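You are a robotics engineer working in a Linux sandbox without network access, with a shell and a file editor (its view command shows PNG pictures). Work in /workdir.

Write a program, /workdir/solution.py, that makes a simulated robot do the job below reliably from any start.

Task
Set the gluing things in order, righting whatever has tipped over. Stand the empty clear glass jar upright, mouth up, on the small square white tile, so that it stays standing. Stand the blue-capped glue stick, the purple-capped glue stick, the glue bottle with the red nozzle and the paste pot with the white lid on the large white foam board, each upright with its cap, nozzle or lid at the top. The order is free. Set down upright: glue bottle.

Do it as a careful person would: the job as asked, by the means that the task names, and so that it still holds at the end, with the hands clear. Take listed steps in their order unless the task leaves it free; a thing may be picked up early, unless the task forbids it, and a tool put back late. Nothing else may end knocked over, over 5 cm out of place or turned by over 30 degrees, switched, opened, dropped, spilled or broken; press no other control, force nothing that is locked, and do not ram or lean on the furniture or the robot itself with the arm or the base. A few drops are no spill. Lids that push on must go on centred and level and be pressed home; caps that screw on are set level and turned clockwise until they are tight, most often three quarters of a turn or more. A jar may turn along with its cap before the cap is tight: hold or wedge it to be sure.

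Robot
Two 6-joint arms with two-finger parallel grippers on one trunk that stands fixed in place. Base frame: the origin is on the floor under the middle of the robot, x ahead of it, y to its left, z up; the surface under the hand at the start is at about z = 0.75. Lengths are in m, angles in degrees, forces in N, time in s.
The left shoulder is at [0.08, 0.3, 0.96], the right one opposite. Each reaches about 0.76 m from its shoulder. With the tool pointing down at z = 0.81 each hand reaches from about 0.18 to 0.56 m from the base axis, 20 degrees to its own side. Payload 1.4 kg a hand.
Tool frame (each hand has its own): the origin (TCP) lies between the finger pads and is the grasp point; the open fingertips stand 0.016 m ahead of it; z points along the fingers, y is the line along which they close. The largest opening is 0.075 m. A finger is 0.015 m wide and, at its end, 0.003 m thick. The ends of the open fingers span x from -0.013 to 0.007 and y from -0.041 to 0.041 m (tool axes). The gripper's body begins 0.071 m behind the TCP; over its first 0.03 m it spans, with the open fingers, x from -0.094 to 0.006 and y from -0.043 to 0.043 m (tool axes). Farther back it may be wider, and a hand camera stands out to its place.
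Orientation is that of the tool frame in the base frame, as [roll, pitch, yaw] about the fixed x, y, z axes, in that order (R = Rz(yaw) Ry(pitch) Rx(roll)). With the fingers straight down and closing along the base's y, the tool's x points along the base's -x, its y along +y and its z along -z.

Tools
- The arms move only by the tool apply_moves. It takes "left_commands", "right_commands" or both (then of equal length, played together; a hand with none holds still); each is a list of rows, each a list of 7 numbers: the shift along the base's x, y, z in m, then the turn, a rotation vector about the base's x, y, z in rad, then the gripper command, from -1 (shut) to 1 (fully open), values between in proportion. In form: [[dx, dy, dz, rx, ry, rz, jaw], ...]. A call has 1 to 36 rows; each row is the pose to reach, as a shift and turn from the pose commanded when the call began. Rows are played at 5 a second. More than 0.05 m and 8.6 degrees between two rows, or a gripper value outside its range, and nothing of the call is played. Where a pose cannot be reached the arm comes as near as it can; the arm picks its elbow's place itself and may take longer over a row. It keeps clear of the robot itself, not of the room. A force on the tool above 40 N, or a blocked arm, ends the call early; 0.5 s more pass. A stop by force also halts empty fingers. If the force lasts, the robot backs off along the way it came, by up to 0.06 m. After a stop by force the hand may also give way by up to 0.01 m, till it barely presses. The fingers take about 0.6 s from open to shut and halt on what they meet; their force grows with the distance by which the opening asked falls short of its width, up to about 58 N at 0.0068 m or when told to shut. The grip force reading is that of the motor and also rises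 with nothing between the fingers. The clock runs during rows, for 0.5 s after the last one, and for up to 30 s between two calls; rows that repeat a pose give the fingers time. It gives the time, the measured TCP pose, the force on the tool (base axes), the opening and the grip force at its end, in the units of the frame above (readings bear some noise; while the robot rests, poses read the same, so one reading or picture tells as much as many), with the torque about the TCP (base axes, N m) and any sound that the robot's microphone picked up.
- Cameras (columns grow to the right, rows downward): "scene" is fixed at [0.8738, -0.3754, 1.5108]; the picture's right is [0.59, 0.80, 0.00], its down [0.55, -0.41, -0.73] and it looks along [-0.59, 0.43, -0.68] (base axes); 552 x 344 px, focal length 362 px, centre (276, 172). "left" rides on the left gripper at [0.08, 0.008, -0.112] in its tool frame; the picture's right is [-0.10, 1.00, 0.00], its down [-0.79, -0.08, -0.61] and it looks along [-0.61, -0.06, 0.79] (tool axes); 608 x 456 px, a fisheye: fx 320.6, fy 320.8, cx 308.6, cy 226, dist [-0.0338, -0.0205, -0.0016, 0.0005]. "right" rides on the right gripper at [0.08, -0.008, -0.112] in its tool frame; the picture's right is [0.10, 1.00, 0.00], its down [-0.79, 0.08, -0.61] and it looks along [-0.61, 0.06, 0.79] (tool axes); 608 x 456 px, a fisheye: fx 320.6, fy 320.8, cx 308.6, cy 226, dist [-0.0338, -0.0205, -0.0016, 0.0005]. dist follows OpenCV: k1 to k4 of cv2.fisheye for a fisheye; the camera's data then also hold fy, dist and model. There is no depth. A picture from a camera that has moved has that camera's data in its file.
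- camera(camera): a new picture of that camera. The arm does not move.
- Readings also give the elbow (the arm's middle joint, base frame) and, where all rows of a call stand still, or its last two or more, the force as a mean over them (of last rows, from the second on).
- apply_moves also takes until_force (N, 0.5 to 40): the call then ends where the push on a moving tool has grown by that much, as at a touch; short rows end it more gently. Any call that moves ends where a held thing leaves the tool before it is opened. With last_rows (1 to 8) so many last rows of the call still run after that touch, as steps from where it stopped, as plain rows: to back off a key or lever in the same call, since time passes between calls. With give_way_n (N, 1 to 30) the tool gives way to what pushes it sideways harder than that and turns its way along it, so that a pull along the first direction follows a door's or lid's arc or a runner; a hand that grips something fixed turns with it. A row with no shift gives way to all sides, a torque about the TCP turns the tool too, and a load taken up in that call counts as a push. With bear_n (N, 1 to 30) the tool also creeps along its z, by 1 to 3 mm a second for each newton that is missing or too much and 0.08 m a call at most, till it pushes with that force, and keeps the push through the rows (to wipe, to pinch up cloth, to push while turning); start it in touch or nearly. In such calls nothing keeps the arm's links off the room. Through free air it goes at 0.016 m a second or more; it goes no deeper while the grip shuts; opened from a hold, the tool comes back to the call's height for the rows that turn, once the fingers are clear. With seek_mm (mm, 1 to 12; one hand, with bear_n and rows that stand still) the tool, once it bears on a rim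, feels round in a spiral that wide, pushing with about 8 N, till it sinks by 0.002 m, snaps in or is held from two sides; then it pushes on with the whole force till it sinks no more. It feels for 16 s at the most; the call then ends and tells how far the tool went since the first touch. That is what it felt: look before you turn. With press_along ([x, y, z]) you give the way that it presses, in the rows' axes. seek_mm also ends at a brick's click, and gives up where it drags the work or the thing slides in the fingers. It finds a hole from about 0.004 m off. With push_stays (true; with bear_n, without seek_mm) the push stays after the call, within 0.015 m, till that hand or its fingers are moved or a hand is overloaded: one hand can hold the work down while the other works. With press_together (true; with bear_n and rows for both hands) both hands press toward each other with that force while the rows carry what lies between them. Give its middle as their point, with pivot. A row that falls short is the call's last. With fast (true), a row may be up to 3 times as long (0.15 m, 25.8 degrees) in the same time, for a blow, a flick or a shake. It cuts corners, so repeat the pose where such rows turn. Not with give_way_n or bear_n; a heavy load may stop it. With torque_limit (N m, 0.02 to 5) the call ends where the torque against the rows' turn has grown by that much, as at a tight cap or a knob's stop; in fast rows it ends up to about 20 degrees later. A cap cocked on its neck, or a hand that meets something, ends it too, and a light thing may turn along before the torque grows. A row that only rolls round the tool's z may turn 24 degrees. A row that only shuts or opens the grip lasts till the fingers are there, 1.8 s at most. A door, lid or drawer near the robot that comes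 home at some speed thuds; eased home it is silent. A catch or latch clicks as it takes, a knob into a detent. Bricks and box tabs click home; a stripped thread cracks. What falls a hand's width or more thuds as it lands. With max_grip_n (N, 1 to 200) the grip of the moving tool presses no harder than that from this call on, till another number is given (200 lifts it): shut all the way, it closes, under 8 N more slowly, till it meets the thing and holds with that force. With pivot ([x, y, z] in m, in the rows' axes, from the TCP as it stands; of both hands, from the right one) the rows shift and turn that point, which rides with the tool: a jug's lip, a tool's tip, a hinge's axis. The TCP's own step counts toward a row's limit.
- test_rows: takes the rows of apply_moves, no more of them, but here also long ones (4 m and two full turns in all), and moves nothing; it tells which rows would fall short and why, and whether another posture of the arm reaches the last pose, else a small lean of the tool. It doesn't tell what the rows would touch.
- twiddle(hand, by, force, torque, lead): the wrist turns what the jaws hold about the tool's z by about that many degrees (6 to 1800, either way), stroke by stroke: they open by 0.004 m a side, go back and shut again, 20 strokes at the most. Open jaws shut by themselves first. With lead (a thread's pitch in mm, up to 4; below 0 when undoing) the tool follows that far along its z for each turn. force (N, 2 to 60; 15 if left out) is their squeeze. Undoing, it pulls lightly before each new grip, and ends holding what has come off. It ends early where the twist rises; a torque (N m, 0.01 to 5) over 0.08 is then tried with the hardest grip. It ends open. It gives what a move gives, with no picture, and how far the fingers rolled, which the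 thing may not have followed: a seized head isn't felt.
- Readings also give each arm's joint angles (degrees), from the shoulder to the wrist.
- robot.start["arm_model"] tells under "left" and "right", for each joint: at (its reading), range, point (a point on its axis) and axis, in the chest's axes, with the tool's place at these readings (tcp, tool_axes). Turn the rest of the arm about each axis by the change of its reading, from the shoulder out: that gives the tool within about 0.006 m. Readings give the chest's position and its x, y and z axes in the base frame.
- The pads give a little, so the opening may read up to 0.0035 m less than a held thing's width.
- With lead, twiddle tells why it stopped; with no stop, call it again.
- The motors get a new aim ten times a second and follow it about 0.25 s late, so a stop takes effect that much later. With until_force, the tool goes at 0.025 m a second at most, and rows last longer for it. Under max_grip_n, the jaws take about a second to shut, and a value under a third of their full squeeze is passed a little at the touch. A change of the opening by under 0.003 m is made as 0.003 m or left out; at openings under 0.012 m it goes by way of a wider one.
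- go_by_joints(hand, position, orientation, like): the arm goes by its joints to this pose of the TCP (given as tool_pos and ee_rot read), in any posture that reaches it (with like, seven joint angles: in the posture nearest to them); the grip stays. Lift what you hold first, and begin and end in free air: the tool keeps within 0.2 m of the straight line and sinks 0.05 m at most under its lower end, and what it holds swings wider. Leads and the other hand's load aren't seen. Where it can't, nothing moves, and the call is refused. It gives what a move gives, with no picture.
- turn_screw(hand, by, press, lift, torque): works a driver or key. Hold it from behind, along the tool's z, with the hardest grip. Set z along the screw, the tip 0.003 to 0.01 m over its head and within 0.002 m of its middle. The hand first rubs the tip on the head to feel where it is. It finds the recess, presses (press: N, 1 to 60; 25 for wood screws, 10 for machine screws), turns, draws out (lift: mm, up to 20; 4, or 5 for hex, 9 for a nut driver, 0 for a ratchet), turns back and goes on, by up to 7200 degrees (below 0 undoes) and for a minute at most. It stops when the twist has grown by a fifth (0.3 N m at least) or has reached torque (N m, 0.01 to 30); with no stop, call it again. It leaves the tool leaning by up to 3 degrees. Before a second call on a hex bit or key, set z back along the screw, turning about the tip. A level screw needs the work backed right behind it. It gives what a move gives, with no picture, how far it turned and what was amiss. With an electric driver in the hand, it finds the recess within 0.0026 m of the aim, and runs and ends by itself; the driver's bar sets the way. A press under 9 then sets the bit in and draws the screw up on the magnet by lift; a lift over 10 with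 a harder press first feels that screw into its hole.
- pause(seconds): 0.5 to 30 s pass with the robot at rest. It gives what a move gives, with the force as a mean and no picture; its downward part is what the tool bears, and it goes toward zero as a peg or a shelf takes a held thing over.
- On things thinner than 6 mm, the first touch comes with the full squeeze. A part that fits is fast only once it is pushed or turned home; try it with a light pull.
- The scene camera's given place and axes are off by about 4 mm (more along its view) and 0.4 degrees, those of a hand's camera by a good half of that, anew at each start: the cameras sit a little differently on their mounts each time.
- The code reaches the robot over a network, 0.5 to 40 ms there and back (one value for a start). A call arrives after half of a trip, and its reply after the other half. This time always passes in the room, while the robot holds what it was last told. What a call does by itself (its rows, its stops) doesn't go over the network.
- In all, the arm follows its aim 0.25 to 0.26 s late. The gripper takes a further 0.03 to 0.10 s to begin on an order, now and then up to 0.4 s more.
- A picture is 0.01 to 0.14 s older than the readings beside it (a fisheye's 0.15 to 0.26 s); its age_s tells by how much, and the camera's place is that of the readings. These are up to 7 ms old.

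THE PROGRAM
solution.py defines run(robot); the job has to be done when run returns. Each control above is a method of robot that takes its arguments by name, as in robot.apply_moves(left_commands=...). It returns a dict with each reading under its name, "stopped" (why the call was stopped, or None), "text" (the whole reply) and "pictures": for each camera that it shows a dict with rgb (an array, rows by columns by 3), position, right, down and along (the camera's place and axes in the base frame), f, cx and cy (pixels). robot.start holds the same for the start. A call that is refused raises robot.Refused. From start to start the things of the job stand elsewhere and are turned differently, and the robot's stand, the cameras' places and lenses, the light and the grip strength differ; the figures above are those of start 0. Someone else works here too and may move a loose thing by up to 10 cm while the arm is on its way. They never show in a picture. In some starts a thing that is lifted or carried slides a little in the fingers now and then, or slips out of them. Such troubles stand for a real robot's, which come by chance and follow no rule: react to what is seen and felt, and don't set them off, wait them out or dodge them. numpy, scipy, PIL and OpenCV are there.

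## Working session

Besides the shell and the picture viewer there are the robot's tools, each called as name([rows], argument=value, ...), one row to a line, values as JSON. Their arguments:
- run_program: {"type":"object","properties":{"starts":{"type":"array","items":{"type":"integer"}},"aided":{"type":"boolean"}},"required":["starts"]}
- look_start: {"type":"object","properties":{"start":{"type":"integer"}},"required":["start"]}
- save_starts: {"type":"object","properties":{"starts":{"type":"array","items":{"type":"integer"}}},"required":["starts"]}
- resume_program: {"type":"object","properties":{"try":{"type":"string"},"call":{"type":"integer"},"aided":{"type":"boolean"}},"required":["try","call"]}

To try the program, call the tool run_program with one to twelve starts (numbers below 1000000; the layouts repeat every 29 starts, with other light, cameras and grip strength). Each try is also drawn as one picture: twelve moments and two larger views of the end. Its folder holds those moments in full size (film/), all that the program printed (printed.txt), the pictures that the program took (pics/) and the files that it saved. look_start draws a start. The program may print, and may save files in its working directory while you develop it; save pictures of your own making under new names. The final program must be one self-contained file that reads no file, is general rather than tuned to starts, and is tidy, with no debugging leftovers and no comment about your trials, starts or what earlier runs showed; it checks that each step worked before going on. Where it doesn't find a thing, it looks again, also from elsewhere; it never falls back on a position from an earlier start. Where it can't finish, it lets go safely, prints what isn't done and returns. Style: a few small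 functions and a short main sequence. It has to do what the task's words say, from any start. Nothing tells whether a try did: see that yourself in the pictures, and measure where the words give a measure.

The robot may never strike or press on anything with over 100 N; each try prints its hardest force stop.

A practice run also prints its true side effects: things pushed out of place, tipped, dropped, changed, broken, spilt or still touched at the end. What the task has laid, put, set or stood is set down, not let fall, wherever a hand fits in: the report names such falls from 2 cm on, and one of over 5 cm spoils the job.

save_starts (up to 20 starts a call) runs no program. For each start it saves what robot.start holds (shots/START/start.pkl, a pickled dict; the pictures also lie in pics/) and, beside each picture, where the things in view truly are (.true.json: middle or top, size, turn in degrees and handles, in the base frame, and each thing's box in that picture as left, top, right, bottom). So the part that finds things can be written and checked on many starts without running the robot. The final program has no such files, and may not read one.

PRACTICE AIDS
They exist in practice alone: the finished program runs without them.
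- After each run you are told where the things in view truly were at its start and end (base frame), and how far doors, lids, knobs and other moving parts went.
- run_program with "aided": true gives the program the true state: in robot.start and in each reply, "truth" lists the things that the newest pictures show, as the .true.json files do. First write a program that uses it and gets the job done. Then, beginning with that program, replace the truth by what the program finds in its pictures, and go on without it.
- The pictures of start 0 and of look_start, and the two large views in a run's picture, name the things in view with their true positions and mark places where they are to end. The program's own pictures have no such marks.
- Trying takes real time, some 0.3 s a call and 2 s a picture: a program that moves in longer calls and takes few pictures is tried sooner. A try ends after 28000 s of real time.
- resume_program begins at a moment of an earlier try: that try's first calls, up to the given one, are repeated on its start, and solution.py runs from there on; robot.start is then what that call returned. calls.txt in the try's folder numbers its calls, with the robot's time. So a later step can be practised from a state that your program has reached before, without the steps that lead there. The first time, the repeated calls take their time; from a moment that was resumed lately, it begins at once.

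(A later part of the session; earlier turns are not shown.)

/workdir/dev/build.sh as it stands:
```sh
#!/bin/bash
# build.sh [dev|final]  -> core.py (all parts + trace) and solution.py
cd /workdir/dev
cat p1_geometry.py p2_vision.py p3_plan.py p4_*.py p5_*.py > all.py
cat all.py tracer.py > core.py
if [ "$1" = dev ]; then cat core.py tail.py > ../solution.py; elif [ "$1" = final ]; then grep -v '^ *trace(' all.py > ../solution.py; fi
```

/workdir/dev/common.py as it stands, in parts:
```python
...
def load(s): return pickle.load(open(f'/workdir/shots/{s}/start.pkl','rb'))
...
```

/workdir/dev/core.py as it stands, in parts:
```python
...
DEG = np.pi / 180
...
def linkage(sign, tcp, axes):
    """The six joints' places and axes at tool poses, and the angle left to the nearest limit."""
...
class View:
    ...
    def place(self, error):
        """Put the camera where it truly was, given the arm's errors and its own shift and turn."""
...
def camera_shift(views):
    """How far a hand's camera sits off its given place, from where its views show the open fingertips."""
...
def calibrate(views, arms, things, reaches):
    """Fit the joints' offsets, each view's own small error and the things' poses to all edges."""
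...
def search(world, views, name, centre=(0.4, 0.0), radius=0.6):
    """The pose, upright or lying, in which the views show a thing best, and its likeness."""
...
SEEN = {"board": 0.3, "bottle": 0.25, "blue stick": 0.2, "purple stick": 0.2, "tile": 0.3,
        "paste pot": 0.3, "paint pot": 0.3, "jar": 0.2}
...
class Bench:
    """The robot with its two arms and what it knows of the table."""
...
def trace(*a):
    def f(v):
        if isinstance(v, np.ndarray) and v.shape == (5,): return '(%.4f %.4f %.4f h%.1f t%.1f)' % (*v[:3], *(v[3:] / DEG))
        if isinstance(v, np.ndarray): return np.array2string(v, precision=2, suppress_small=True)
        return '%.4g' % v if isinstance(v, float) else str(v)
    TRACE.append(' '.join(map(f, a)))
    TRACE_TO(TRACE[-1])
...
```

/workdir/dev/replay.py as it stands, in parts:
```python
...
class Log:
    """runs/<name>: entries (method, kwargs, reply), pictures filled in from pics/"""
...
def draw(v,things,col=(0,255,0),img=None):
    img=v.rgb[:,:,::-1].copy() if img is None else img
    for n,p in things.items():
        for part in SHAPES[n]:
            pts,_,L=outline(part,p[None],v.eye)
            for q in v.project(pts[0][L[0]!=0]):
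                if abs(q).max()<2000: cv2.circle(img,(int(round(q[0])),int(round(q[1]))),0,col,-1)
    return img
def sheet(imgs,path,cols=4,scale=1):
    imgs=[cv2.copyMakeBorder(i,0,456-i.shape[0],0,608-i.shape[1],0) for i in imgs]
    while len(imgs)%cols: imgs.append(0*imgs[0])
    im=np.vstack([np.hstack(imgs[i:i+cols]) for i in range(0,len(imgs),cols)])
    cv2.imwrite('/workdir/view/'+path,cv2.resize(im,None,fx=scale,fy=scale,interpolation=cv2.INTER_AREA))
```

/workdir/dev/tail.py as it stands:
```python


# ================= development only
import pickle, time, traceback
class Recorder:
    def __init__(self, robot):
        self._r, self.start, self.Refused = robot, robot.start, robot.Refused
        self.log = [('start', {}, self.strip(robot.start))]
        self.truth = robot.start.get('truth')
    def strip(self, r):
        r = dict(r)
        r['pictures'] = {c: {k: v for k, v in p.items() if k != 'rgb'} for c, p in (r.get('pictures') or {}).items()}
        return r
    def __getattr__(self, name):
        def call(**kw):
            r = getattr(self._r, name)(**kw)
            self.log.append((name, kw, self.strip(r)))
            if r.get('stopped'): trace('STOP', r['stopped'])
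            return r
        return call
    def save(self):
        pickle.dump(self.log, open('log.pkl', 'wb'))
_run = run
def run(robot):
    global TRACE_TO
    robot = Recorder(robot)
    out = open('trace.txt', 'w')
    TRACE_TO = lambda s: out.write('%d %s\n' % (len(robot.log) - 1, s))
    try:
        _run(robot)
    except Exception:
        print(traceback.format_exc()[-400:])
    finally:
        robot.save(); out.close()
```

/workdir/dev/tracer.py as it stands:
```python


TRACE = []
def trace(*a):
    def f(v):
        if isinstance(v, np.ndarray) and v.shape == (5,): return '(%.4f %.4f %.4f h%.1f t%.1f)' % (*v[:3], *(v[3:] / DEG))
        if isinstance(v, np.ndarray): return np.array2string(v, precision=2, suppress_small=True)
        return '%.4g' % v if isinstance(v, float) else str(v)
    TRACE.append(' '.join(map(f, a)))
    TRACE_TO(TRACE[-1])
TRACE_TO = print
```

View /workdir/runs/009_start0/film.png

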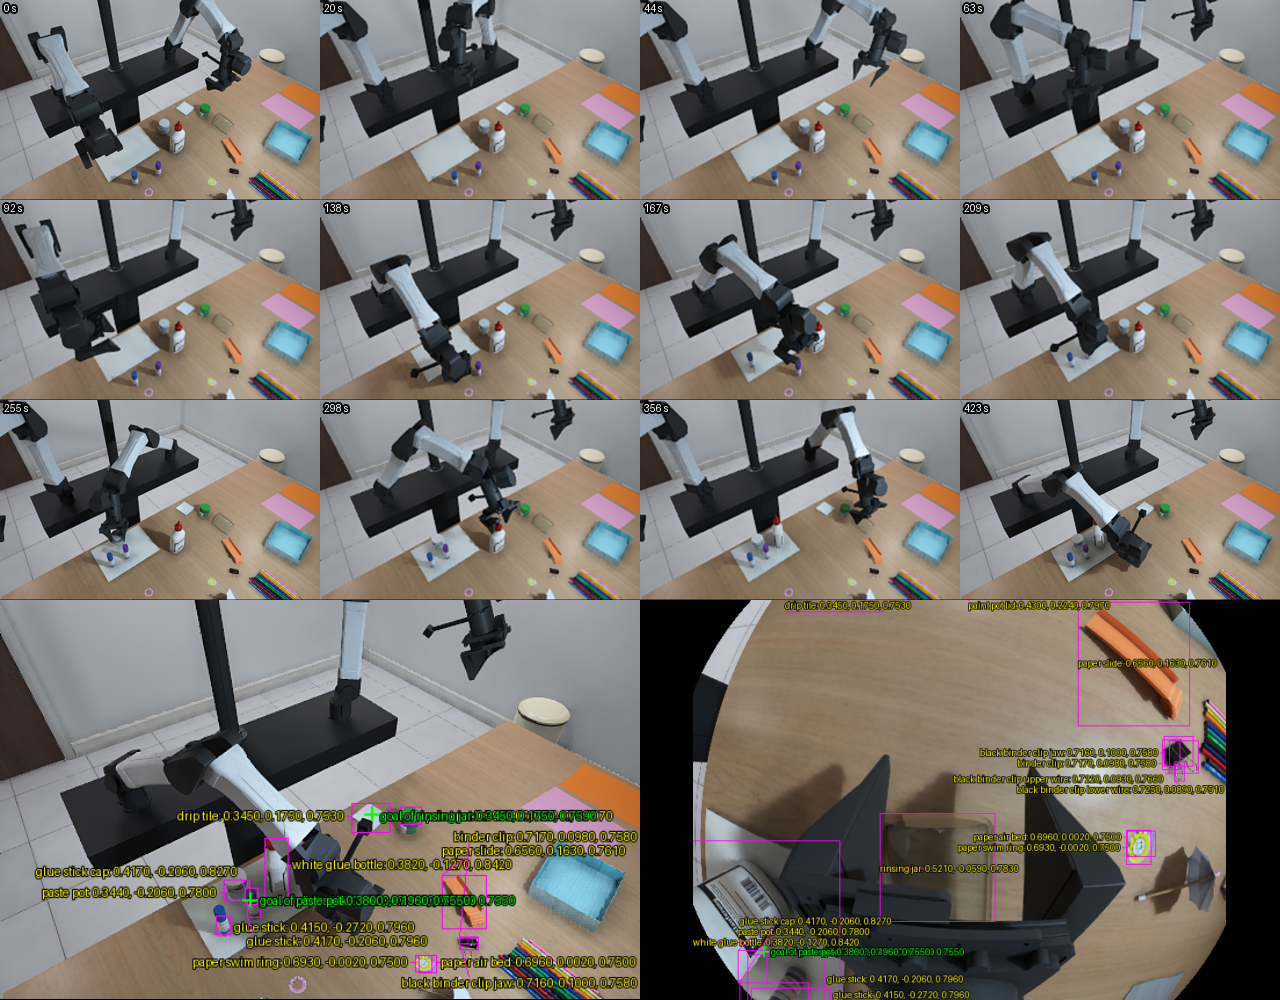

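```bash
cd /workdir/dev
cat > story.py <<'E'
"""story.py RUN [from [to]] : trace merged with changes of the truth"""
import sys,pickle,numpy as np
d='/workdir/runs/'+sys.argv[1]; log=pickle.load(open(d+'/log.pkl','rb')); lo=int(sys.argv[2]) if len(sys.argv)>2 else 0; hi=int(sys.argv[3]) if len(sys.argv)>3 else 1e9
tr={}
for l in open(d+'/trace.txt'):
    i,_,s=l.rstrip().partition(' ')
    if i.isdigit(): tr.setdefault(int(i),[]).append(s)
last={}
for i,(m,kw,r) in enumerate(log):
    for t in r.get('truth') or []:
        n=t['name']
        if n in('rinsing jar','drip tile','white glue bottle','foam base board','glue stick','paste pot','paint pot') and 'centre' in t:
            v=np.r_[t['centre'],t.get('tilt',0)/1e3]; L=last.setdefault(n,[])
            if not any(abs(v-u).max()<0.0009 for u in L):
                if n=='glue stick': L.append(v)
                else: L[:]=[v]
                if lo<=i<=hi and i>0: print(i,'      TRUE',n,t['centre'],'yaw',t['yaw'],'tilt',t.get('tilt'),'foot',t['foot_top_z'][0])
    if lo<=i<=hi:
        for s in tr.get(i,[]): print(i,s[:175])
E
python story.py 009_start0 40 | grep -E "TRUE|plan|grip"; python story.py 009_start2 40 | grep -E "TRUE|plan|grip"
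```

```text
55       TRUE glue stick [0.525, -0.233, 0.791] yaw -91.0 tilt 1 foot 0.762
55 grip blue stick 0.0194
56       TRUE glue stick [0.523, -0.233, 0.816] yaw -91.0 tilt 1 foot 0.786
57       TRUE glue stick [0.526, -0.232, 0.823] yaw -91.0 tilt 0 foot 0.794
58       TRUE glue stick [0.413, -0.27, 0.833] yaw -91.0 tilt 0 foot 0.804
59       TRUE glue stick [0.413, -0.271, 0.832] yaw -91.0 tilt 0 foot 0.803
60       TRUE glue stick [0.412, -0.271, 0.83] yaw -91.0 tilt 0 foot 0.801
65       TRUE glue stick [0.415, -0.272, 0.815] yaw -91.0 tilt 1 foot 0.786
66       TRUE glue stick [0.413, -0.272, 0.811] yaw -91.0 tilt 1 foot 0.781
69       TRUE glue stick [0.414, -0.272, 0.809] yaw -91.0 tilt 1 foot 0.78
70       TRUE glue stick [0.413, -0.272, 0.806] yaw -91.0 tilt 1 foot 0.776
71       TRUE glue stick [0.413, -0.272, 0.803] yaw -91.0 tilt 1 foot 0.774
72       TRUE glue stick [0.413, -0.272, 0.8] yaw -91.0 tilt 1 foot 0.77
73       TRUE glue stick [0.414, -0.273, 0.797] yaw -91.0 tilt 1 foot 0.768
76       TRUE glue stick [0.414, -0.272, 0.796] yaw -91.0 tilt 0 foot 0.767
81 plan purple stick right 1.569 (0.5500 -0.1407 0.7930 h15.0 t160.0) (0.4149 -0.1966 0.7980 h75.0 t160.0)
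91       TRUE glue stick [0.549, -0.143, 0.791] yaw -89.0 tilt 0 foot 0.762
91 grip purple stick 0.0194
92       TRUE glue stick [0.543, -0.144, 0.805] yaw -89.0 tilt 2 foot 0.776
93       TRUE glue stick [0.548, -0.142, 0.818] yaw -89.0 tilt 0 foot 0.789
94       TRUE glue stick [0.487, -0.183, 0.826] yaw -58.0 tilt 1 foot 0.797
95       TRUE glue stick [0.413, -0.205, 0.832] yaw -29.0 tilt 1 foot 0.803
96       TRUE glue stick [0.41, -0.206, 0.831] yaw -29.0 tilt 1 foot 0.802
98       TRUE glue stick [0.413, -0.205, 0.833] yaw -29.0 tilt 0 foot 0.804
100       TRUE glue stick [0.415, -0.204, 0.833] yaw -29.0 tilt 1 foot 0.804
105       TRUE glue stick [0.412, -0.206, 0.81] yaw -25.0 tilt 5 foot 0.78
106       TRUE glue stick [0.412, -0.205, 0.809] yaw -25.0 tilt 5 foot 0.779
107       TRUE glue stick [0.415, -0.204, 0.81] yaw -25.0 tilt 5 foot 0.78
111       TRUE glue stick [0.415, -0.204, 0.81] yaw -25.0 tilt 4 foot 0.78
112       TRUE glue stick [0.415, -0.204, 0.808] yaw -25.0 tilt 4 foot 0.778
113       TRUE glue stick [0.416, -0.204, 0.805] yaw -25.0 tilt 4 foot 0.775
114       TRUE glue stick [0.417, -0.203, 0.802] yaw -25.0 tilt 4 foot 0.772
115       TRUE glue stick [0.416, -0.204, 0.8] yaw -25.0 tilt 4 foot 0.77
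116       TRUE glue stick [0.417, -0.204, 0.797] yaw -25.0 tilt 4 foot 0.767
117       TRUE glue stick [0.417, -0.204, 0.796] yaw -25.0 tilt 4 foot 0.766
118       TRUE glue stick [0.417, -0.203, 0.796] yaw -25.0 tilt 4 foot 0.766
121       TRUE glue stick [0.417, -0.206, 0.796] yaw -25.0 tilt 0 foot 0.767
126 plan paste pot left 3.276 (0.3892 0.0090 0.7780 h-15.0 t145.0) (0.3449 -0.2021 0.7830 h-30.0 t145.0)
138       TRUE paste pot [0.389, 0.002, 0.775] yaw -91.0 tilt 0 foot 0.75
138 grip paste pot 0.0495
139       TRUE paste pot [0.384, 0.008, 0.789] yaw -91.0 tilt 2 foot 0.763
140       TRUE paste pot [0.388, 0.003, 0.802] yaw -91.0 tilt 1 foot 0.776
141       TRUE paste pot [0.351, -0.203, 0.816] yaw -105.0 tilt 1 foot 0.79
142       TRUE paste pot [0.345, -0.203, 0.808] yaw -106.0 tilt 0 foot 0.783
143       TRUE paste pot [0.344, -0.204, 0.808] yaw -106.0 tilt 0 foot 0.783
144       TRUE paste pot [0.344, -0.203, 0.806] yaw -106.0 tilt 1 foot 0.78
147       TRUE paste pot [0.343, -0.203, 0.806] yaw -106.0 tilt 1 foot 0.78
149       TRUE paste pot [0.341, -0.2, 0.784] yaw -106.0 tilt 1 foot 0.759
150       TRUE paste pot [0.342, -0.2, 0.781] yaw -105.0 tilt 1 foot 0.755
151       TRUE paste pot [0.341, -0.2, 0.781] yaw -105.0 tilt 1 foot 0.755
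152       TRUE paste pot [0.341, -0.199, 0.781] yaw -105.0 tilt 1 foot 0.755
153       TRUE paste pot [0.34, -0.2, 0.782] yaw -106.0 tilt 1 foot 0.757
154       TRUE paste pot [0.341, -0.201, 0.784] yaw -106.0 tilt 1 foot 0.758
157       TRUE paste pot [0.341, -0.202, 0.785] yaw -106.0 tilt 1 foot 0.759
159       TRUE paste pot [0.342, -0.204, 0.785] yaw -106.0 tilt 2 foot 0.759
160       TRUE paste pot [0.342, -0.203, 0.783] yaw -106.0 tilt 2 foot 0.757
161       TRUE paste pot [0.342, -0.204, 0.783] yaw -106.0 tilt 2 foot 0.757
162       TRUE paste pot [0.343, -0.205, 0.783] yaw -106.0 tilt 2 foot 0.757
163       TRUE paste pot [0.343, -0.206, 0.783] yaw -106.0 tilt 3 foot 0.757
164       TRUE paste pot [0.343, -0.206, 0.782] yaw -106.0 tilt 3 foot 0.755
167       TRUE paste pot [0.343, -0.206, 0.78] yaw -106.0 tilt 0 foot 0.755
172 plan bottle right 1.196 (0.4999 -0.0071 0.9000 h6.6 t145.0) (0.3793 -0.1218 0.9050 h60.0 t145.0)
187       TRUE white glue bottle [0.5, -0.012, 0.838] yaw -85.0 tilt 1 foot 0.75
187 grip bottle 0.029
188       TRUE white glue bottle [0.49, -0.02, 0.851] yaw -85.0 tilt 3 foot 0.761
189       TRUE white glue bottle [0.498, -0.013, 0.864] yaw -85.0 tilt 2 foot 0.776
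190       TRUE white glue bottle [0.382, -0.117, 0.875] yaw -33.0 tilt 2 foot 0.786
191       TRUE white glue bottle [0.377, -0.122, 0.873] yaw -32.0 tilt 1 foot 0.785
192       TRUE white glue bottle [0.379, -0.123, 0.872] yaw -32.0 tilt 1 foot 0.784
194       TRUE white glue bottle [0.38, -0.122, 0.872] yaw -32.0 tilt 1 foot 0.784
199       TRUE white glue bottle [0.384, -0.123, 0.863] yaw -32.0 tilt 2 foot 0.774
200       TRUE white glue bottle [0.382, -0.124, 0.854] yaw -32.0 tilt 2 foot 0.765
201       TRUE white glue bottle [0.382, -0.124, 0.853] yaw -32.0 tilt 2 foot 0.765
203       TRUE white glue bottle [0.382, -0.124, 0.852] yaw -32.0 tilt 2 foot 0.764
204       TRUE white glue bottle [0.38, -0.125, 0.848] yaw -32.0 tilt 2 foot 0.76
205       TRUE white glue bottle [0.381, -0.125, 0.845] yaw -32.0 tilt 2 foot 0.757
206       TRUE white glue bottle [0.382, -0.124, 0.843] yaw -32.0 tilt 2 foot 0.754
206       TRUE paste pot [0.344, -0.206, 0.78] yaw -106.0 tilt 0 foot 0.755
207       TRUE white glue bottle [0.382, -0.124, 0.843] yaw -32.0 tilt 3 foot 0.754
208       TRUE white glue bottle [0.384, -0.122, 0.843] yaw -32.0 tilt 4 foot 0.754
209       TRUE white glue bottle [0.385, -0.121, 0.843] yaw -32.0 tilt 5 foot 0.754
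210       TRUE white glue bottle [0.386, -0.12, 0.843] yaw -32.0 tilt 5 foot 0.754
211       TRUE glue stick [0.415, -0.272, 0.796] yaw -91.0 tilt 0 foot 0.767
213       TRUE white glue bottle [0.382, -0.127, 0.842] yaw -32.0 tilt 0 foot 0.755
218 plan jar left 10.41 (0.5452 0.2318 0.7830 h1.4 t155.0) (0.4926 0.0203 0.7830 h-75.0 t155.0)
231       TRUE rinsing jar [0.54, 0.221, 0.783] yaw -92.0 tilt 90 foot 0.748
231 grip jar 0.0658
232       TRUE rinsing jar [0.531, 0.222, 0.792] yaw -93.0 tilt 93 foot 0.756
233       TRUE rinsing jar [0.539, 0.221, 0.809] yaw -93.0 tilt 91 foot 0.773
234       TRUE rinsing jar [0.505, 0.13, 0.812] yaw -130.0 tilt 89 foot 0.777
235       TRUE rinsing jar [0.496, 0.025, 0.822] yaw -167.0 tilt 90 foot 0.787
236       TRUE rinsing jar [0.493, 0.023, 0.817] yaw -168.0 tilt 90 foot 0.782
237       TRUE rinsing jar [0.492, 0.022, 0.815] yaw -168.0 tilt 91 foot 0.78
238       TRUE rinsing jar [0.491, 0.024, 0.812] yaw -167.0 tilt 91 foot 0.777
243       TRUE rinsing jar [0.492, 0.024, 0.798] yaw -167.0 tilt 91 foot 0.763
244       TRUE rinsing jar [0.491, 0.024, 0.794] yaw -167.0 tilt 91 foot 0.759
247       TRUE rinsing jar [0.491, 0.024, 0.792] yaw -167.0 tilt 91 foot 0.756
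248       TRUE rinsing jar [0.491, 0.024, 0.789] yaw -167.0 tilt 91 foot 0.753
249       TRUE rinsing jar [0.49, 0.025, 0.786] yaw -167.0 tilt 91 foot 0.75
250       TRUE rinsing jar [0.49, 0.024, 0.784] yaw -167.0 tilt 91 foot 0.748
251       TRUE rinsing jar [0.491, 0.024, 0.783] yaw -167.0 tilt 91 foot 0.747
257       TRUE rinsing jar [0.492, 0.025, 0.783] yaw -167.0 tilt 90 foot 0.75
260       TRUE rinsing jar [0.493, 0.025, 0.782] yaw -167.0 tilt 91 foot 0.749
262 plan jar right 3.83 (0.4926 0.0203 0.7830 h-75.0 t215.0) (0.3421 0.1801 0.8060 h75.0 t125.0)
264       TRUE rinsing jar [0.517, -0.066, 0.783] yaw -166.0 tilt 90 foot 0.75
272       TRUE rinsing jar [0.521, -0.059, 0.783] yaw -164.0 tilt 90 foot 0.745
54       TRUE glue stick [0.578, -0.207, 0.792] yaw -89.0 tilt 2 foot 0.762
54 grip blue stick 0.0171
55       TRUE glue stick [0.574, -0.208, 0.807] yaw -90.0 tilt 1 foot 0.778
56       TRUE glue stick [0.577, -0.207, 0.82] yaw -89.0 tilt 2 foot 0.79
57       TRUE glue stick [0.525, -0.235, 0.826] yaw -127.0 tilt 3 foot 0.796
58       TRUE glue stick [0.455, -0.239, 0.834] yaw -165.0 tilt 2 foot 0.805
59       TRUE glue stick [0.453, -0.239, 0.834] yaw -165.0 tilt 2 foot 0.804
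61       TRUE glue stick [0.452, -0.237, 0.832] yaw -164.0 tilt 2 foot 0.803
66       TRUE glue stick [0.454, -0.238, 0.819] yaw -164.0 tilt 2 foot 0.79
67       TRUE glue stick [0.452, -0.239, 0.813] yaw -165.0 tilt 2 foot 0.784
70       TRUE glue stick [0.452, -0.239, 0.811] yaw -165.0 tilt 2 foot 0.782
71       TRUE glue stick [0.452, -0.239, 0.808] yaw -165.0 tilt 2 foot 0.778
72       TRUE glue stick [0.451, -0.239, 0.805] yaw -165.0 tilt 2 foot 0.775
73       TRUE glue stick [0.452, -0.239, 0.801] yaw -165.0 tilt 2 foot 0.772
74       TRUE glue stick [0.452, -0.239, 0.799] yaw -165.0 tilt 2 foot 0.769
77       TRUE glue stick [0.452, -0.241, 0.796] yaw -165.0 tilt 0 foot 0.767
82 plan purple stick right 2.129 (0.5926 -0.1146 0.7930 h60.0 t145.0) (0.4576 -0.1704 0.7980 h-60.0 t145.0)
102       TRUE glue stick [0.598, -0.118, 0.791] yaw -90.0 tilt 0 foot 0.762
102 grip purple stick 0.0194
103       TRUE glue stick [0.594, -0.119, 0.806] yaw -90.0 tilt 1 foot 0.777
104       TRUE glue stick [0.598, -0.118, 0.821] yaw -90.0 tilt 0 foot 0.792
105       TRUE glue stick [0.54, -0.107, 0.826] yaw -150.0 tilt 3 foot 0.796
106       TRUE glue stick [0.457, -0.163, 0.837] yaw 150.0 tilt 2 foot 0.808
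107       TRUE glue stick [0.459, -0.166, 0.831] yaw 150.0 tilt 1 foot 0.802
108       TRUE glue stick [0.46, -0.166, 0.83] yaw 150.0 tilt 1 foot 0.801
110       TRUE glue stick [0.459, -0.165, 0.829] yaw 150.0 tilt 1 foot 0.8
115       TRUE glue stick [0.46, -0.168, 0.812] yaw 150.0 tilt 2 foot 0.782
116       TRUE glue stick [0.459, -0.17, 0.809] yaw 150.0 tilt 2 foot 0.78
117       TRUE glue stick [0.46, -0.169, 0.809] yaw 150.0 tilt 3 foot 0.779
119       TRUE glue stick [0.462, -0.168, 0.809] yaw 150.0 tilt 3 foot 0.779
120       TRUE glue stick [0.461, -0.168, 0.808] yaw 150.0 tilt 3 foot 0.779
123       TRUE glue stick [0.46, -0.169, 0.807] yaw 150.0 tilt 3 foot 0.777
124       TRUE glue stick [0.46, -0.168, 0.806] yaw 150.0 tilt 3 foot 0.777
125       TRUE glue stick [0.461, -0.168, 0.805] yaw 150.0 tilt 3 foot 0.776
126       TRUE glue stick [0.462, -0.168, 0.805] yaw 150.0 tilt 3 foot 0.776
127       TRUE glue stick [0.462, -0.168, 0.802] yaw 150.0 tilt 3 foot 0.772
128       TRUE glue stick [0.462, -0.168, 0.799] yaw 150.0 tilt 3 foot 0.77
129       TRUE glue stick [0.462, -0.168, 0.796] yaw 150.0 tilt 3 foot 0.767
132       TRUE glue stick [0.463, -0.169, 0.796] yaw 150.0 tilt 0 foot 0.767
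137 plan paste pot right 3.137 (0.4320 0.0344 0.7780 h45.0 t145.0) (0.3876 -0.1760 0.7830 h-30.0 t145.0)
150       TRUE paste pot [0.44, 0.03, 0.775] yaw -91.0 tilt 0 foot 0.75
150 grip paste pot 0.0498
151       TRUE paste pot [0.435, 0.025, 0.786] yaw -91.0 tilt 2 foot 0.76
152       TRUE paste pot [0.44, 0.03, 0.801] yaw -91.0 tilt 1 foot 0.775
153       TRUE paste pot [0.405, -0.051, 0.81] yaw -129.0 tilt 1 foot 0.785
154       TRUE paste pot [0.393, -0.177, 0.812] yaw -165.0 tilt 2 foot 0.786
155       TRUE paste pot [0.393, -0.179, 0.811] yaw -166.0 tilt 1 foot 0.785
156       TRUE paste pot [0.392, -0.18, 0.81] yaw -166.0 tilt 1 foot 0.785
157       TRUE paste pot [0.39, -0.179, 0.808] yaw -165.0 tilt 1 foot 0.783
159       TRUE paste pot [0.391, -0.179, 0.809] yaw -165.0 tilt 1 foot 0.784
160       TRUE paste pot [0.392, -0.179, 0.809] yaw -165.0 tilt 1 foot 0.784
164       TRUE paste pot [0.394, -0.178, 0.793] yaw -165.0 tilt 5 foot 0.766
165       TRUE paste pot [0.392, -0.18, 0.791] yaw -165.0 tilt 5 foot 0.763
166       TRUE paste pot [0.391, -0.181, 0.79] yaw -165.0 tilt 5 foot 0.762
169       TRUE paste pot [0.391, -0.181, 0.788] yaw -165.0 tilt 5 foot 0.76
170       TRUE paste pot [0.391, -0.181, 0.784] yaw -165.0 tilt 5 foot 0.756
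171       TRUE paste pot [0.391, -0.181, 0.782] yaw -165.0 tilt 5 foot 0.753
172       TRUE paste pot [0.392, -0.18, 0.781] yaw -165.0 tilt 5 foot 0.753
173       TRUE paste pot [0.394, -0.18, 0.782] yaw -165.0 tilt 6 foot 0.753
174       TRUE glue stick [0.453, -0.241, 0.796] yaw -165.0 tilt 0 foot 0.767
174       TRUE paste pot [0.395, -0.181, 0.781] yaw -166.0 tilt 3 foot 0.754
175       TRUE glue stick [0.464, -0.169, 0.796] yaw 150.0 tilt 0 foot 0.767
175       TRUE paste pot [0.396, -0.181, 0.78] yaw -166.0 tilt 1 foot 0.754
176       TRUE paste pot [0.397, -0.181, 0.78] yaw -166.0 tilt 1 foot 0.755
176       TRUE foam base board [0.431, -0.169, 0.752] yaw -90.0 tilt 0 foot 0.75
177       TRUE paste pot [0.398, -0.181, 0.78] yaw -166.0 tilt 1 foot 0.755
179       TRUE paste pot [0.398, -0.181, 0.78] yaw -166.0 tilt 0 foot 0.755
184 plan bottle left 1.869 (0.5539 0.0717 0.9000 h-85.2 t130.0) (0.4219 -0.0957 0.9050 h-75.0 t130.0)
201       TRUE white glue bottle [0.562, 0.066, 0.838] yaw -178.0 tilt 0 foot 0.75
201 grip bottle 0.0289
202       TRUE white glue bottle [0.556, 0.07, 0.852] yaw -178.0 tilt 2 foot 0.763
203       TRUE white glue bottle [0.56, 0.069, 0.851] yaw -178.0 tilt 2 foot 0.763
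204       TRUE white glue bottle [0.563, 0.068, 0.859] yaw -178.0 tilt 1 foot 0.771
205       TRUE white glue bottle [0.562, 0.066, 0.863] yaw -178.0 tilt 1 foot 0.775
206       TRUE white glue bottle [0.423, -0.092, 0.872] yaw -169.0 tilt 2 foot 0.783
207       TRUE white glue bottle [0.428, -0.097, 0.876] yaw -168.0 tilt 1 foot 0.788
208       TRUE white glue bottle [0.428, -0.1, 0.871] yaw -168.0 tilt 0 foot 0.783
209       TRUE white glue bottle [0.428, -0.1, 0.871] yaw -168.0 tilt 1 foot 0.784
210       TRUE white glue bottle [0.428, -0.1, 0.87] yaw -168.0 tilt 0 foot 0.783
211       TRUE white glue bottle [0.425, -0.098, 0.869] yaw -168.0 tilt 0 foot 0.781
216       TRUE white glue bottle [0.424, -0.095, 0.853] yaw -169.0 tilt 1 foot 0.765
217       TRUE white glue bottle [0.423, -0.095, 0.85] yaw -169.0 tilt 2 foot 0.762
218       TRUE white glue bottle [0.427, -0.095, 0.85] yaw -168.0 tilt 1 foot 0.762
225       TRUE white glue bottle [0.426, -0.095, 0.848] yaw -168.0 tilt 1 foot 0.76
226       TRUE white glue bottle [0.427, -0.095, 0.847] yaw -168.0 tilt 1 foot 0.759
227       TRUE white glue bottle [0.427, -0.096, 0.845] yaw -168.0 tilt 1 foot 0.757
228       TRUE white glue bottle [0.427, -0.095, 0.843] yaw -168.0 tilt 1 foot 0.755
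229       TRUE white glue bottle [0.428, -0.097, 0.843] yaw -168.0 tilt 1 foot 0.755
230       TRUE white glue bottle [0.429, -0.098, 0.843] yaw -168.0 tilt 1 foot 0.755
231       TRUE white glue bottle [0.429, -0.099, 0.843] yaw -169.0 tilt 1 foot 0.755
234       TRUE white glue bottle [0.431, -0.099, 0.842] yaw -168.0 tilt 0 foot 0.755
239 plan jar left 10.25 (0.5864 0.2585 0.7830 h1.4 t155.0) (0.4274 0.3997 0.7830 h105.0 t155.0)
249       TRUE rinsing jar [0.59, 0.253, 0.782] yaw -88.0 tilt 91 foot 0.749
249 grip jar 0.0654
250       TRUE rinsing jar [0.58, 0.254, 0.788] yaw -88.0 tilt 94 foot 0.751
251       TRUE rinsing jar [0.588, 0.253, 0.807] yaw -88.0 tilt 91 foot 0.773
252       TRUE rinsing jar [0.592, 0.253, 0.812] yaw -88.0 tilt 90 foot 0.778
253       TRUE rinsing jar [0.543, 0.326, 0.815] yaw -37.0 tilt 89 foot 0.781
254       TRUE rinsing jar [0.442, 0.38, 0.821] yaw 14.0 tilt 91 foot 0.787
255       TRUE rinsing jar [0.438, 0.38, 0.818] yaw 14.0 tilt 91 foot 0.783
256       TRUE rinsing jar [0.439, 0.379, 0.818] yaw 14.0 tilt 92 foot 0.783
257       TRUE rinsing jar [0.441, 0.379, 0.818] yaw 14.0 tilt 92 foot 0.782
258       TRUE rinsing jar [0.442, 0.379, 0.818] yaw 14.0 tilt 92 foot 0.782
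259       TRUE rinsing jar [0.44, 0.379, 0.818] yaw 14.0 tilt 92 foot 0.783
264       TRUE rinsing jar [0.442, 0.381, 0.801] yaw 14.0 tilt 92 foot 0.767
265       TRUE rinsing jar [0.44, 0.381, 0.798] yaw 14.0 tilt 91 foot 0.763
266       TRUE rinsing jar [0.44, 0.381, 0.797] yaw 14.0 tilt 91 foot 0.763
268       TRUE rinsing jar [0.44, 0.381, 0.795] yaw 14.0 tilt 91 foot 0.761
269       TRUE rinsing jar [0.44, 0.381, 0.793] yaw 14.0 tilt 91 foot 0.758
270       TRUE rinsing jar [0.439, 0.381, 0.79] yaw 14.0 tilt 91 foot 0.755
271       TRUE rinsing jar [0.44, 0.381, 0.787] yaw 14.0 tilt 91 foot 0.752
272       TRUE rinsing jar [0.439, 0.381, 0.783] yaw 14.0 tilt 91 foot 0.749
275       TRUE rinsing jar [0.44, 0.381, 0.782] yaw 14.0 tilt 91 foot 0.749
280 plan jar left 3.352 (0.4274 0.3997 0.7830 h105.0 t215.0) (0.4469 0.1270 0.8060 h-60.0 t125.0)
292       TRUE rinsing jar [0.44, 0.381, 0.783] yaw 14.0 tilt 91 foot 0.749
292 grip jar 0.0646
293       TRUE rinsing jar [0.436, 0.379, 0.799] yaw 14.0 tilt 91 foot 0.765
294       TRUE rinsing jar [0.437, 0.38, 0.807] yaw 14.0 tilt 91 foot 0.772
295       TRUE rinsing jar [0.439, 0.381, 0.811] yaw 14.0 tilt 90 foot 0.777
296       TRUE rinsing jar [0.406, 0.348, 0.817] yaw -10.0 tilt 75 foot 0.773
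297       TRUE rinsing jar [0.366, 0.253, 0.819] yaw -68.0 tilt 43 foot 0.763
298       TRUE rinsing jar [0.402, 0.167, 0.827] yaw -124.0 tilt 12 foot 0.776
299       TRUE rinsing jar [0.447, 0.13, 0.832] yaw -147.0 tilt 1 foot 0.788
300       TRUE rinsing jar [0.448, 0.131, 0.833] yaw -147.0 tilt 1 foot 0.788
303       TRUE rinsing jar [0.447, 0.131, 0.832] yaw -147.0 tilt 1 foot 0.788
308       TRUE rinsing jar [0.445, 0.136, 0.824] yaw -147.0 tilt 4 foot 0.777
309       TRUE rinsing jar [0.443, 0.137, 0.817] yaw -147.0 tilt 4 foot 0.77
312       TRUE rinsing jar [0.443, 0.137, 0.813] yaw -147.0 tilt 4 foot 0.767
313       TRUE rinsing jar [0.443, 0.137, 0.811] yaw -147.0 tilt 4 foot 0.764
314       TRUE rinsing jar [0.443, 0.137, 0.809] yaw -147.0 tilt 4 foot 0.762
315       TRUE rinsing jar [0.443, 0.137, 0.805] yaw -147.0 tilt 4 foot 0.759
316       TRUE rinsing jar [0.443, 0.137, 0.802] yaw -147.0 tilt 4 foot 0.756
319       TRUE rinsing jar [0.445, 0.134, 0.8] yaw -147.0 tilt 0 foot 0.756
```

```bash
cd /workdir/dev; cat > fric.py <<'E'
import sys,pickle
from core import *
import matplotlib
E
python -c "import matplotlib" 2>&1; cat > fric.py <<'E'
import sys,pickle
from core import *
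np.set_printoptions(precision=2,suppress=True,linewidth=200)
def jac(sign,tcp,R):
    p,a,_=linkage(sign,tcp,R); return np.c_[np.cross(a,tcp-p),a].T
def dq(sign,t0,R0,t1,R1):
    rv=Rotation.from_matrix(R1@R0.T).as_rotvec(); Rm=Rotation.from_rotvec(rv/2).as_matrix()@R0
    return np.linalg.solve(jac(sign,(t0+t1)/2,Rm),np.r_[t1-t0,rv])
def series(run,side):
    log=pickle.load(open('/workdir/runs/%s/log.pkl'%run,'rb')); sign=1 if side=='left' else -1
    rd=lambda r:(np.array(r[side+'_tool_pos']),Rotation.from_euler('xyz',r[side+'_ee_rot'],degrees=True).as_matrix())
    ct,cR=rd(log[0][2]); out=[]; q0=np.array(log[0][2][side+'_joint angles'])[[0,1,3,4,5,6]]
    for i,(m,kw,r) in enumerate(log):
        if m=='apply_moves' and side+'_commands' in kw:
            rows=np.array(kw[side+'_commands']); row=rows[-1]
            ct=ct+row[:3]; cR=Rotation.from_rotvec(row[3:6]).as_matrix()@cR
            t,R=rd(r); q=np.array(r[side+'_joint angles'])[[0,1,3,4,5,6]]
            out.append((i,len(rows),dq(sign,t,R,ct,cR)/DEG,q-q0,q,np.array(r[side+'_wrist_force']),r[side+'_opening'],t,R)); q0=q
    return out
if __name__=='__main__':
    for o in series(sys.argv[1],sys.argv[2])[int(sys.argv[3]):int(sys.argv[4])]: print(o[0],o[1],'err',o[2],'moved',o[3],'F',o[5])
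E
python fric.py 009_start0 right 0 42
```

```text
Traceback (most recent call last):
  File "<string>", line 1, in <module>
    import matplotlib
ModuleNotFoundError: No module named 'matplotlib'
3 10 err [ 0.02 -0.35 -0.65  0.29  0.06  0.12] moved [  0.1 -20.9   0.5   1.1   0.4   0.1] F [ 0.5 -0.3 -0.3]
4 14 err [-0.26  0.44 -0.44  0.47  0.36 -0.27] moved [-51.4  -3.8  -0.7  -0.4  -9.6 -20.5] F [-1.4  4.3 -3.7]
23 18 err [ 0.25 -0.08  0.27  0.53 -0.19  0.21] moved [ 72.2 -31.9  26.6   9.6  11.   26.3] F [ 2.5 -0.9  2.8]
26 32 err [ 0.35 -0.36  0.11 -0.2  -0.48 -0.53] moved [ 20.8  36.4 -14.7  -2.5  18.8 -98.5] F [2.3 2.  0.6]
29 30 err [ 0.23 -0.13  0.22 -0.34 -0.24  0.52] moved [-17.8 -26.4  15.1 -14.  -18.8  94. ] F [ 2.2 -0.4  2.2]
30 29 err [-0.28  0.29  0.34 -0.4   0.68  0.39] moved [-16.9  31.2 -26.4  20.2 -10.4  95.5] F [-2.2 -0.1  0.5]
33 28 err [-0.18 -0.06 -0.69  0.53  0.36 -0.4 ] moved [   1.1  -21.8   14.7  -10.7    7.2 -102.3] F [-0.1  0.3 -1.3]
36 32 err [-0.4   0.41 -0.16 -0.42  0.63  0.4 ] moved [-14.9  35.2 -29.   10.  -17.1 103.3] F [-7.6  2.2 -2.2]
39 27 err [-0.28  0.3  -0.32  0.26  0.51 -0.53] moved [ -44.3  -20.8   12.8  -12.    10.  -117.3] F [-2.7  5.6 -3.9]
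40 28 err [ 0.18  0.52 -0.27  0.11 -0.17 -0.43] moved [ 52.9  33.5 -10.9 -12.7 -12.1 -37.1] F [-2.2 -0.7 -1. ]
43 8 err [ 0.29  0.83 -0.25  0.07 -0.32  0.25] moved [ 2.3  4.2  1.5 -6.9  0.7  1.5] F [-1.1 -1.4  1.2]
44 2 err [ 0.25  0.86 -0.13 -0.02 -0.33  0.39] moved [ 0.2  0.2  0.  -0.1  0.3  0.5] F [-0.5  0.   1.4]
47 7 err [ 0.39  0.57 -0.04 -0.52 -0.42  0.52] moved [ 1.4  5.2 -0.4 -4.6  0.3  1.7] F [-4.7 -1.   0.8]
48 2 err [ 0.36  0.37  0.11 -0.2  -0.43  0.56] moved [ 0.1 -0.1  0.  -0.7  0.1  0. ] F [-0.1 -0.3  0.9]
49 2 err [ 0.34  0.15  0.09 -0.02 -0.45  0.58] moved [0.  0.  0.3 0.  0.  0.1] F [ 2.5 -0.8  1.4]
50 2 err [ 0.24 -0.06  0.08  0.16 -0.22  0.25] moved [ 0.1  0.  -0.1  0.   0.2  0.3] F [ 2.7 -0.4 -0.8]
51 2 err [ 0.31 -0.26 -0.07  0.4  -0.08 -0.05] moved [-0.2 -0.1  0.2  0.  -0.1  0. ] F [ 3.6  0.3 -1.5]
52 2 err [ 0.21 -0.46 -0.18  0.07  0.06 -0.1 ] moved [ 0.2  0.1  0.   0.5  0.  -0.2] F [-0.4 -0.2 -0.8]
55 5 err [ 0.17 -0.42 -0.37  0.21  0.04 -0.04] moved [ 0.  -0.1  0.2 -0.2  0.   0. ] F [ 1.9 -0.3  0.6]
56 6 err [ 0.19 -0.94 -0.73  0.5  -0.14 -0.03] moved [ 0.1 -2.5 -1.5  4.2  0.1  0. ] F [ 1.6 -1.1 -0.9]
57 2 err [ 0.21 -0.79 -0.31  0.25 -0.21 -0.02] moved [ 0.  -0.7 -0.7  0.6  0.1  0. ] F [ 3.9 -0.4 -1.9]
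58 13 err [-0.06 -0.82  0.42 -0.6   0.16 -0.19] moved [ -4.6 -22.9  34.7  -9.6  -0.8  -4.8] F [ 6.2  0.9 -0.5]
59 2 err [-0.21 -0.64  0.74 -0.9   0.37 -0.3 ] moved [-0.1  0.   0.3 -0.7  0.  -0.2] F [2.5 0.7 0.5]
60 2 err [-0.32 -0.5   0.66 -0.77  0.61 -0.3 ] moved [-0.1  0.   0.5 -0.5  0.  -0.1] F [0.3 0.8 1.5]
65 5 err [-0.39  0.37  0.34 -0.35  0.82 -0.52] moved [-0.3  1.9  1.7 -4.4 -0.4  0. ] F [-0.4  0.5  2.7]
66 2 err [-0.25  0.45 -0.09  0.22  0.64 -0.34] moved [-0.2  0.7  0.1 -0.2 -0.4 -0.5] F [-0.9  1.   0.1]
69 1 err [-0.27  0.56  0.11 -0.09  0.64 -0.35] moved [ 0.   0.3  0.1 -0.3  0.   0. ] F [0.9 0.5 1.7]
70 1 err [-0.19  0.45  0.1  -0.18  0.52 -0.2 ] moved [ 0.   0.4  0.2 -0.6  0.   0. ] F [0.5 0.6 1.4]
71 1 err [-0.2   0.55  0.08 -0.17  0.57 -0.24] moved [ 0.   0.4  0.2 -0.6  0.   0. ] F [0.4 0.7 1.8]
72 1 err [-0.3   0.54  0.01 -0.05  0.59 -0.35] moved [ 0.1  0.5  0.3 -0.8  0.   0.1] F [-2.2  0.4  3.5]
73 1 err [-0.24  0.41  0.25 -0.28  0.53 -0.26] moved [-0.1  0.5  0.  -0.5  0.   0. ] F [-2.4  0.6  1.5]
76 5 err [-0.13  0.45  0.07  0.03  0.27 -0.31] moved [-0.1  0.   0.1 -0.2 -0.3 -0.1] F [-0.6  0.1  1.7]
79 11 err [-0.17 -0.49 -0.91  0.83  0.63 -0.42] moved [-4.9 -9.9 -2.3 15.5 -0.7 -5. ] F [ 0.1  1.  -1.3]
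82 15 err [ 0.37  0.84 -0.68  0.52 -0.51  0.5 ] moved [ 22.5  27.1 -46.2   7.9  23.3  64.3] F [-5.8 -2.5 -0.3]
85 9 err [ 0.22  0.49  0.   -0.47 -0.38  0.44] moved [ 0.3  7.7 -2.9 -2.6  0.3  0.9] F [-7.1 -2.7  0.6]
88 7 err [ 0.09  0.18  0.75 -1.39 -0.25  0.03] moved [-0.1  6.5 -3.9 -2.9 -0.1  0.3] F [-5.3 -2.4  0.4]
91 5 err [ 0.01  0.29  0.25 -0.2  -0.03  0.05] moved [ 0.1  0.   0.2 -1.   0.2  0. ] F [-3.9 -1.8  0.5]
92 6 err [ 0.09 -1.19 -0.33  0.15 -0.11  0.08] moved [-0.1 -0.9 -1.8  4.5 -0.2  0. ] F [-0.3  0.3 -3.3]
93 2 err [ 0.01 -1.18 -0.26  0.13 -0.11  0.07] moved [ 0.1 -1.1 -1.   0.5  0.   0. ] F [ 0.2  0.5 -1.4]
94 20 err [-0.25 -0.91  0.37 -0.15  0.58 -0.28] moved [ -3.7 -17.   28.6  -9.8 -12.  -32.9] F [ 5.5  2.3 -0.4]
95 19 err [ 0.02 -0.8   0.2   0.17  0.41 -0.39] moved [ -0.9 -12.5  18.2   2.5  -7.3 -29.5] F [ 3.8  0.9 -1.6]
96 2 err [ 0.17 -0.53 -0.15 -0.04  0.07 -0.27] moved [ 0.3 -0.4  0.8 -0.3  0.1  0.1] F [ 3.9  1.1 -0.3]
```

```bash
cd /workdir/dev; cat > fric2.py <<'E'
from fric import *
for run in sys.argv[1:]:
  log=pickle.load(open('/workdir/runs/%s/log.pkl'%run,'rb'))
  for side in('left','right'):
    sign=1 if side=='left' else -1; E=[];S=[]
    for i,n,e,mv,q,F,op,t,R in series(run,side):
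        rows=np.array(log[i][1][side+'_commands'])
        if n<5 or op<0.07: continue
        k=max(n-1-max(3,n//4),0); d=np.r_[rows[-1,:3]-rows[k,:3],(Rotation.from_rotvec(rows[-1,3:6])*Rotation.from_rotvec(rows[k,3:6]).inv()).as_rotvec()]
        v=np.linalg.solve(jac(sign,t,R),d)/DEG; E.append(e);S.append(np.sign(v)*(abs(v)>0.7))
    E=np.array(E);S=np.array(S)
    m=lambda s:np.array([np.median(E[S[:,j]==s,j]) for j in range(6)]); sd=lambda s:np.array([np.std(E[S[:,j]==s,j]) for j in range(6)])
    print(run,side,'d',(m(1)-m(-1))/2,'mid',(m(1)+m(-1))/2,'sd',(sd(1)+sd(-1))/2)
E
python fric2.py 009_start0 009_start2 008_start5 008_start9 008_start23 2>&1 | grep -v Warn
```

```text
  return _methods._mean(a, axis=axis, dtype=dtype,
  ret = ret.dtype.type(ret / rcount)
  ret = _var(a, axis=axis, dtype=dtype, out=out, ddof=ddof,
  arrmean = um.true_divide(arrmean, div, out=arrmean,
  ret = ret.dtype.type(ret / rcount)
009_start0 left d [0.24 0.78 0.36 0.42 0.29 0.32] mid [ 0.04 -0.24 -0.1  -0.01 -0.11  0.02] sd [0.13 0.27 0.17 0.26 0.14 0.22]
009_start0 right d [0.27 0.46 0.41 0.46 0.44 0.4 ] mid [ 0.01  0.04 -0.13  0.04  0.07 -0.01] sd [0.23 0.36 0.55 0.3  0.12 0.1 ]
009_start2 left d [0.18 0.73 0.54 0.3  0.55 0.41] mid [ 0.05 -0.05  0.02  0.08 -0.13 -0.05] sd [0.08 0.21 0.39 0.33 0.14 0.22]
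009_start2 right d [0.23 0.64 0.41 0.4  0.42 0.25] mid [ 0.01 -0.1  -0.02 -0.02  0.   -0.03] sd [0.07 0.3  0.36 0.2  0.08 0.15]
008_start5 left d [0.35 0.53 0.32 0.26 0.39 0.4 ] mid [-0.18 -0.07 -0.16  0.11  0.07 -0.03] sd [0.03 0.15 0.11 0.13 0.07 0.12]
008_start5 right d [0.23 0.43 0.48 0.28 0.44 0.33] mid [ 0.02 -0.01 -0.09  0.01  0.06  0.12] sd [0.09 0.18 0.21 0.14 0.05 0.16]
008_start9 left d [0.2  0.47  nan 0.07 0.46 0.29] mid [ 0.01  0.11   nan  0.18 -0.03 -0.01] sd [0.08 0.1   nan 0.11 0.12 0.14]
008_start9 right d [0.2  0.41 0.44 0.32 0.43 0.31] mid [-0.05 -0.01  0.03 -0.04 -0.09  0.05] sd [0.1  0.17 0.14 0.13 0.1  0.07]
008_start23 left d [0.25 0.55 0.32 0.21 0.48 0.36] mid [-0.06 -0.05 -0.15 -0.01  0.01 -0.06] sd [0.06 0.2  0.23 0.22 0.09 0.14]
008_start23 right d [0.19 0.45 0.33 0.26 0.39 0.28] mid [ 0.01 -0.11  0.    0.02 -0.03 -0.05] sd [0.11 0.24 0.1  0.13 0.06 0.14]
```

```bash
cd /workdir/dev; cat > close.py <<'E'
from replay import *
def surveyed(name):
    L=Log(name);b=Bench(L);views=L.views(b);w=b.world;V=views[:11]
    for a in b.arms: a.camera_shift=camera_shift([v for v in V if v.arm is a])
    w.things['board']=search(w,V[:1],'board')[0]
    calibrate(V,b.arms,w.things,(40,25,12,6,3))
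    for n in list(SEEN)[1:]: w.things[n]=search(w,V,n)[0]
    calibrate(V,b.arms,w.things,(6,3,2)); b.scene_error=V[0].error
    for v in views[11:]: v.place(np.zeros(6) if v.arm else b.scene_error)
    return L,b,views
def traced(L,kind='sight'):
    import re
    out=[]
    for l in open(L.dir+'/trace.txt'):
        m=re.match(r'(\d+) %s ([a-z ]+) (.*)'%kind,l)
        if m:
            P=[np.array([float(x.lstrip('ht')) for x in g.split()])*[1,1,1,DEG,DEG] for g in re.findall(r'\((.*?)\)',m[3])]
            out.append((int(m[1]),m[2],P))
    return out
if __name__=='__main__':
    L,b,views=surveyed(sys.argv[1]); want=list(map(int,sys.argv[2:])); im=[]
    for i,n,P in traced(L):
        if i in want:
            v=[v for v in views if v.i<=i and v.arm][-1]; img=draw(v,{n:P[-1]}); cv2.putText(img,str(i),(60,30),0,1,(0,255,255),2); im.append(img)
    sheet(im,'c.png',3,1)
E
python close.py 009_start2 242 245 248 283 287 291 307 324 215
```

```text
(no output)
```

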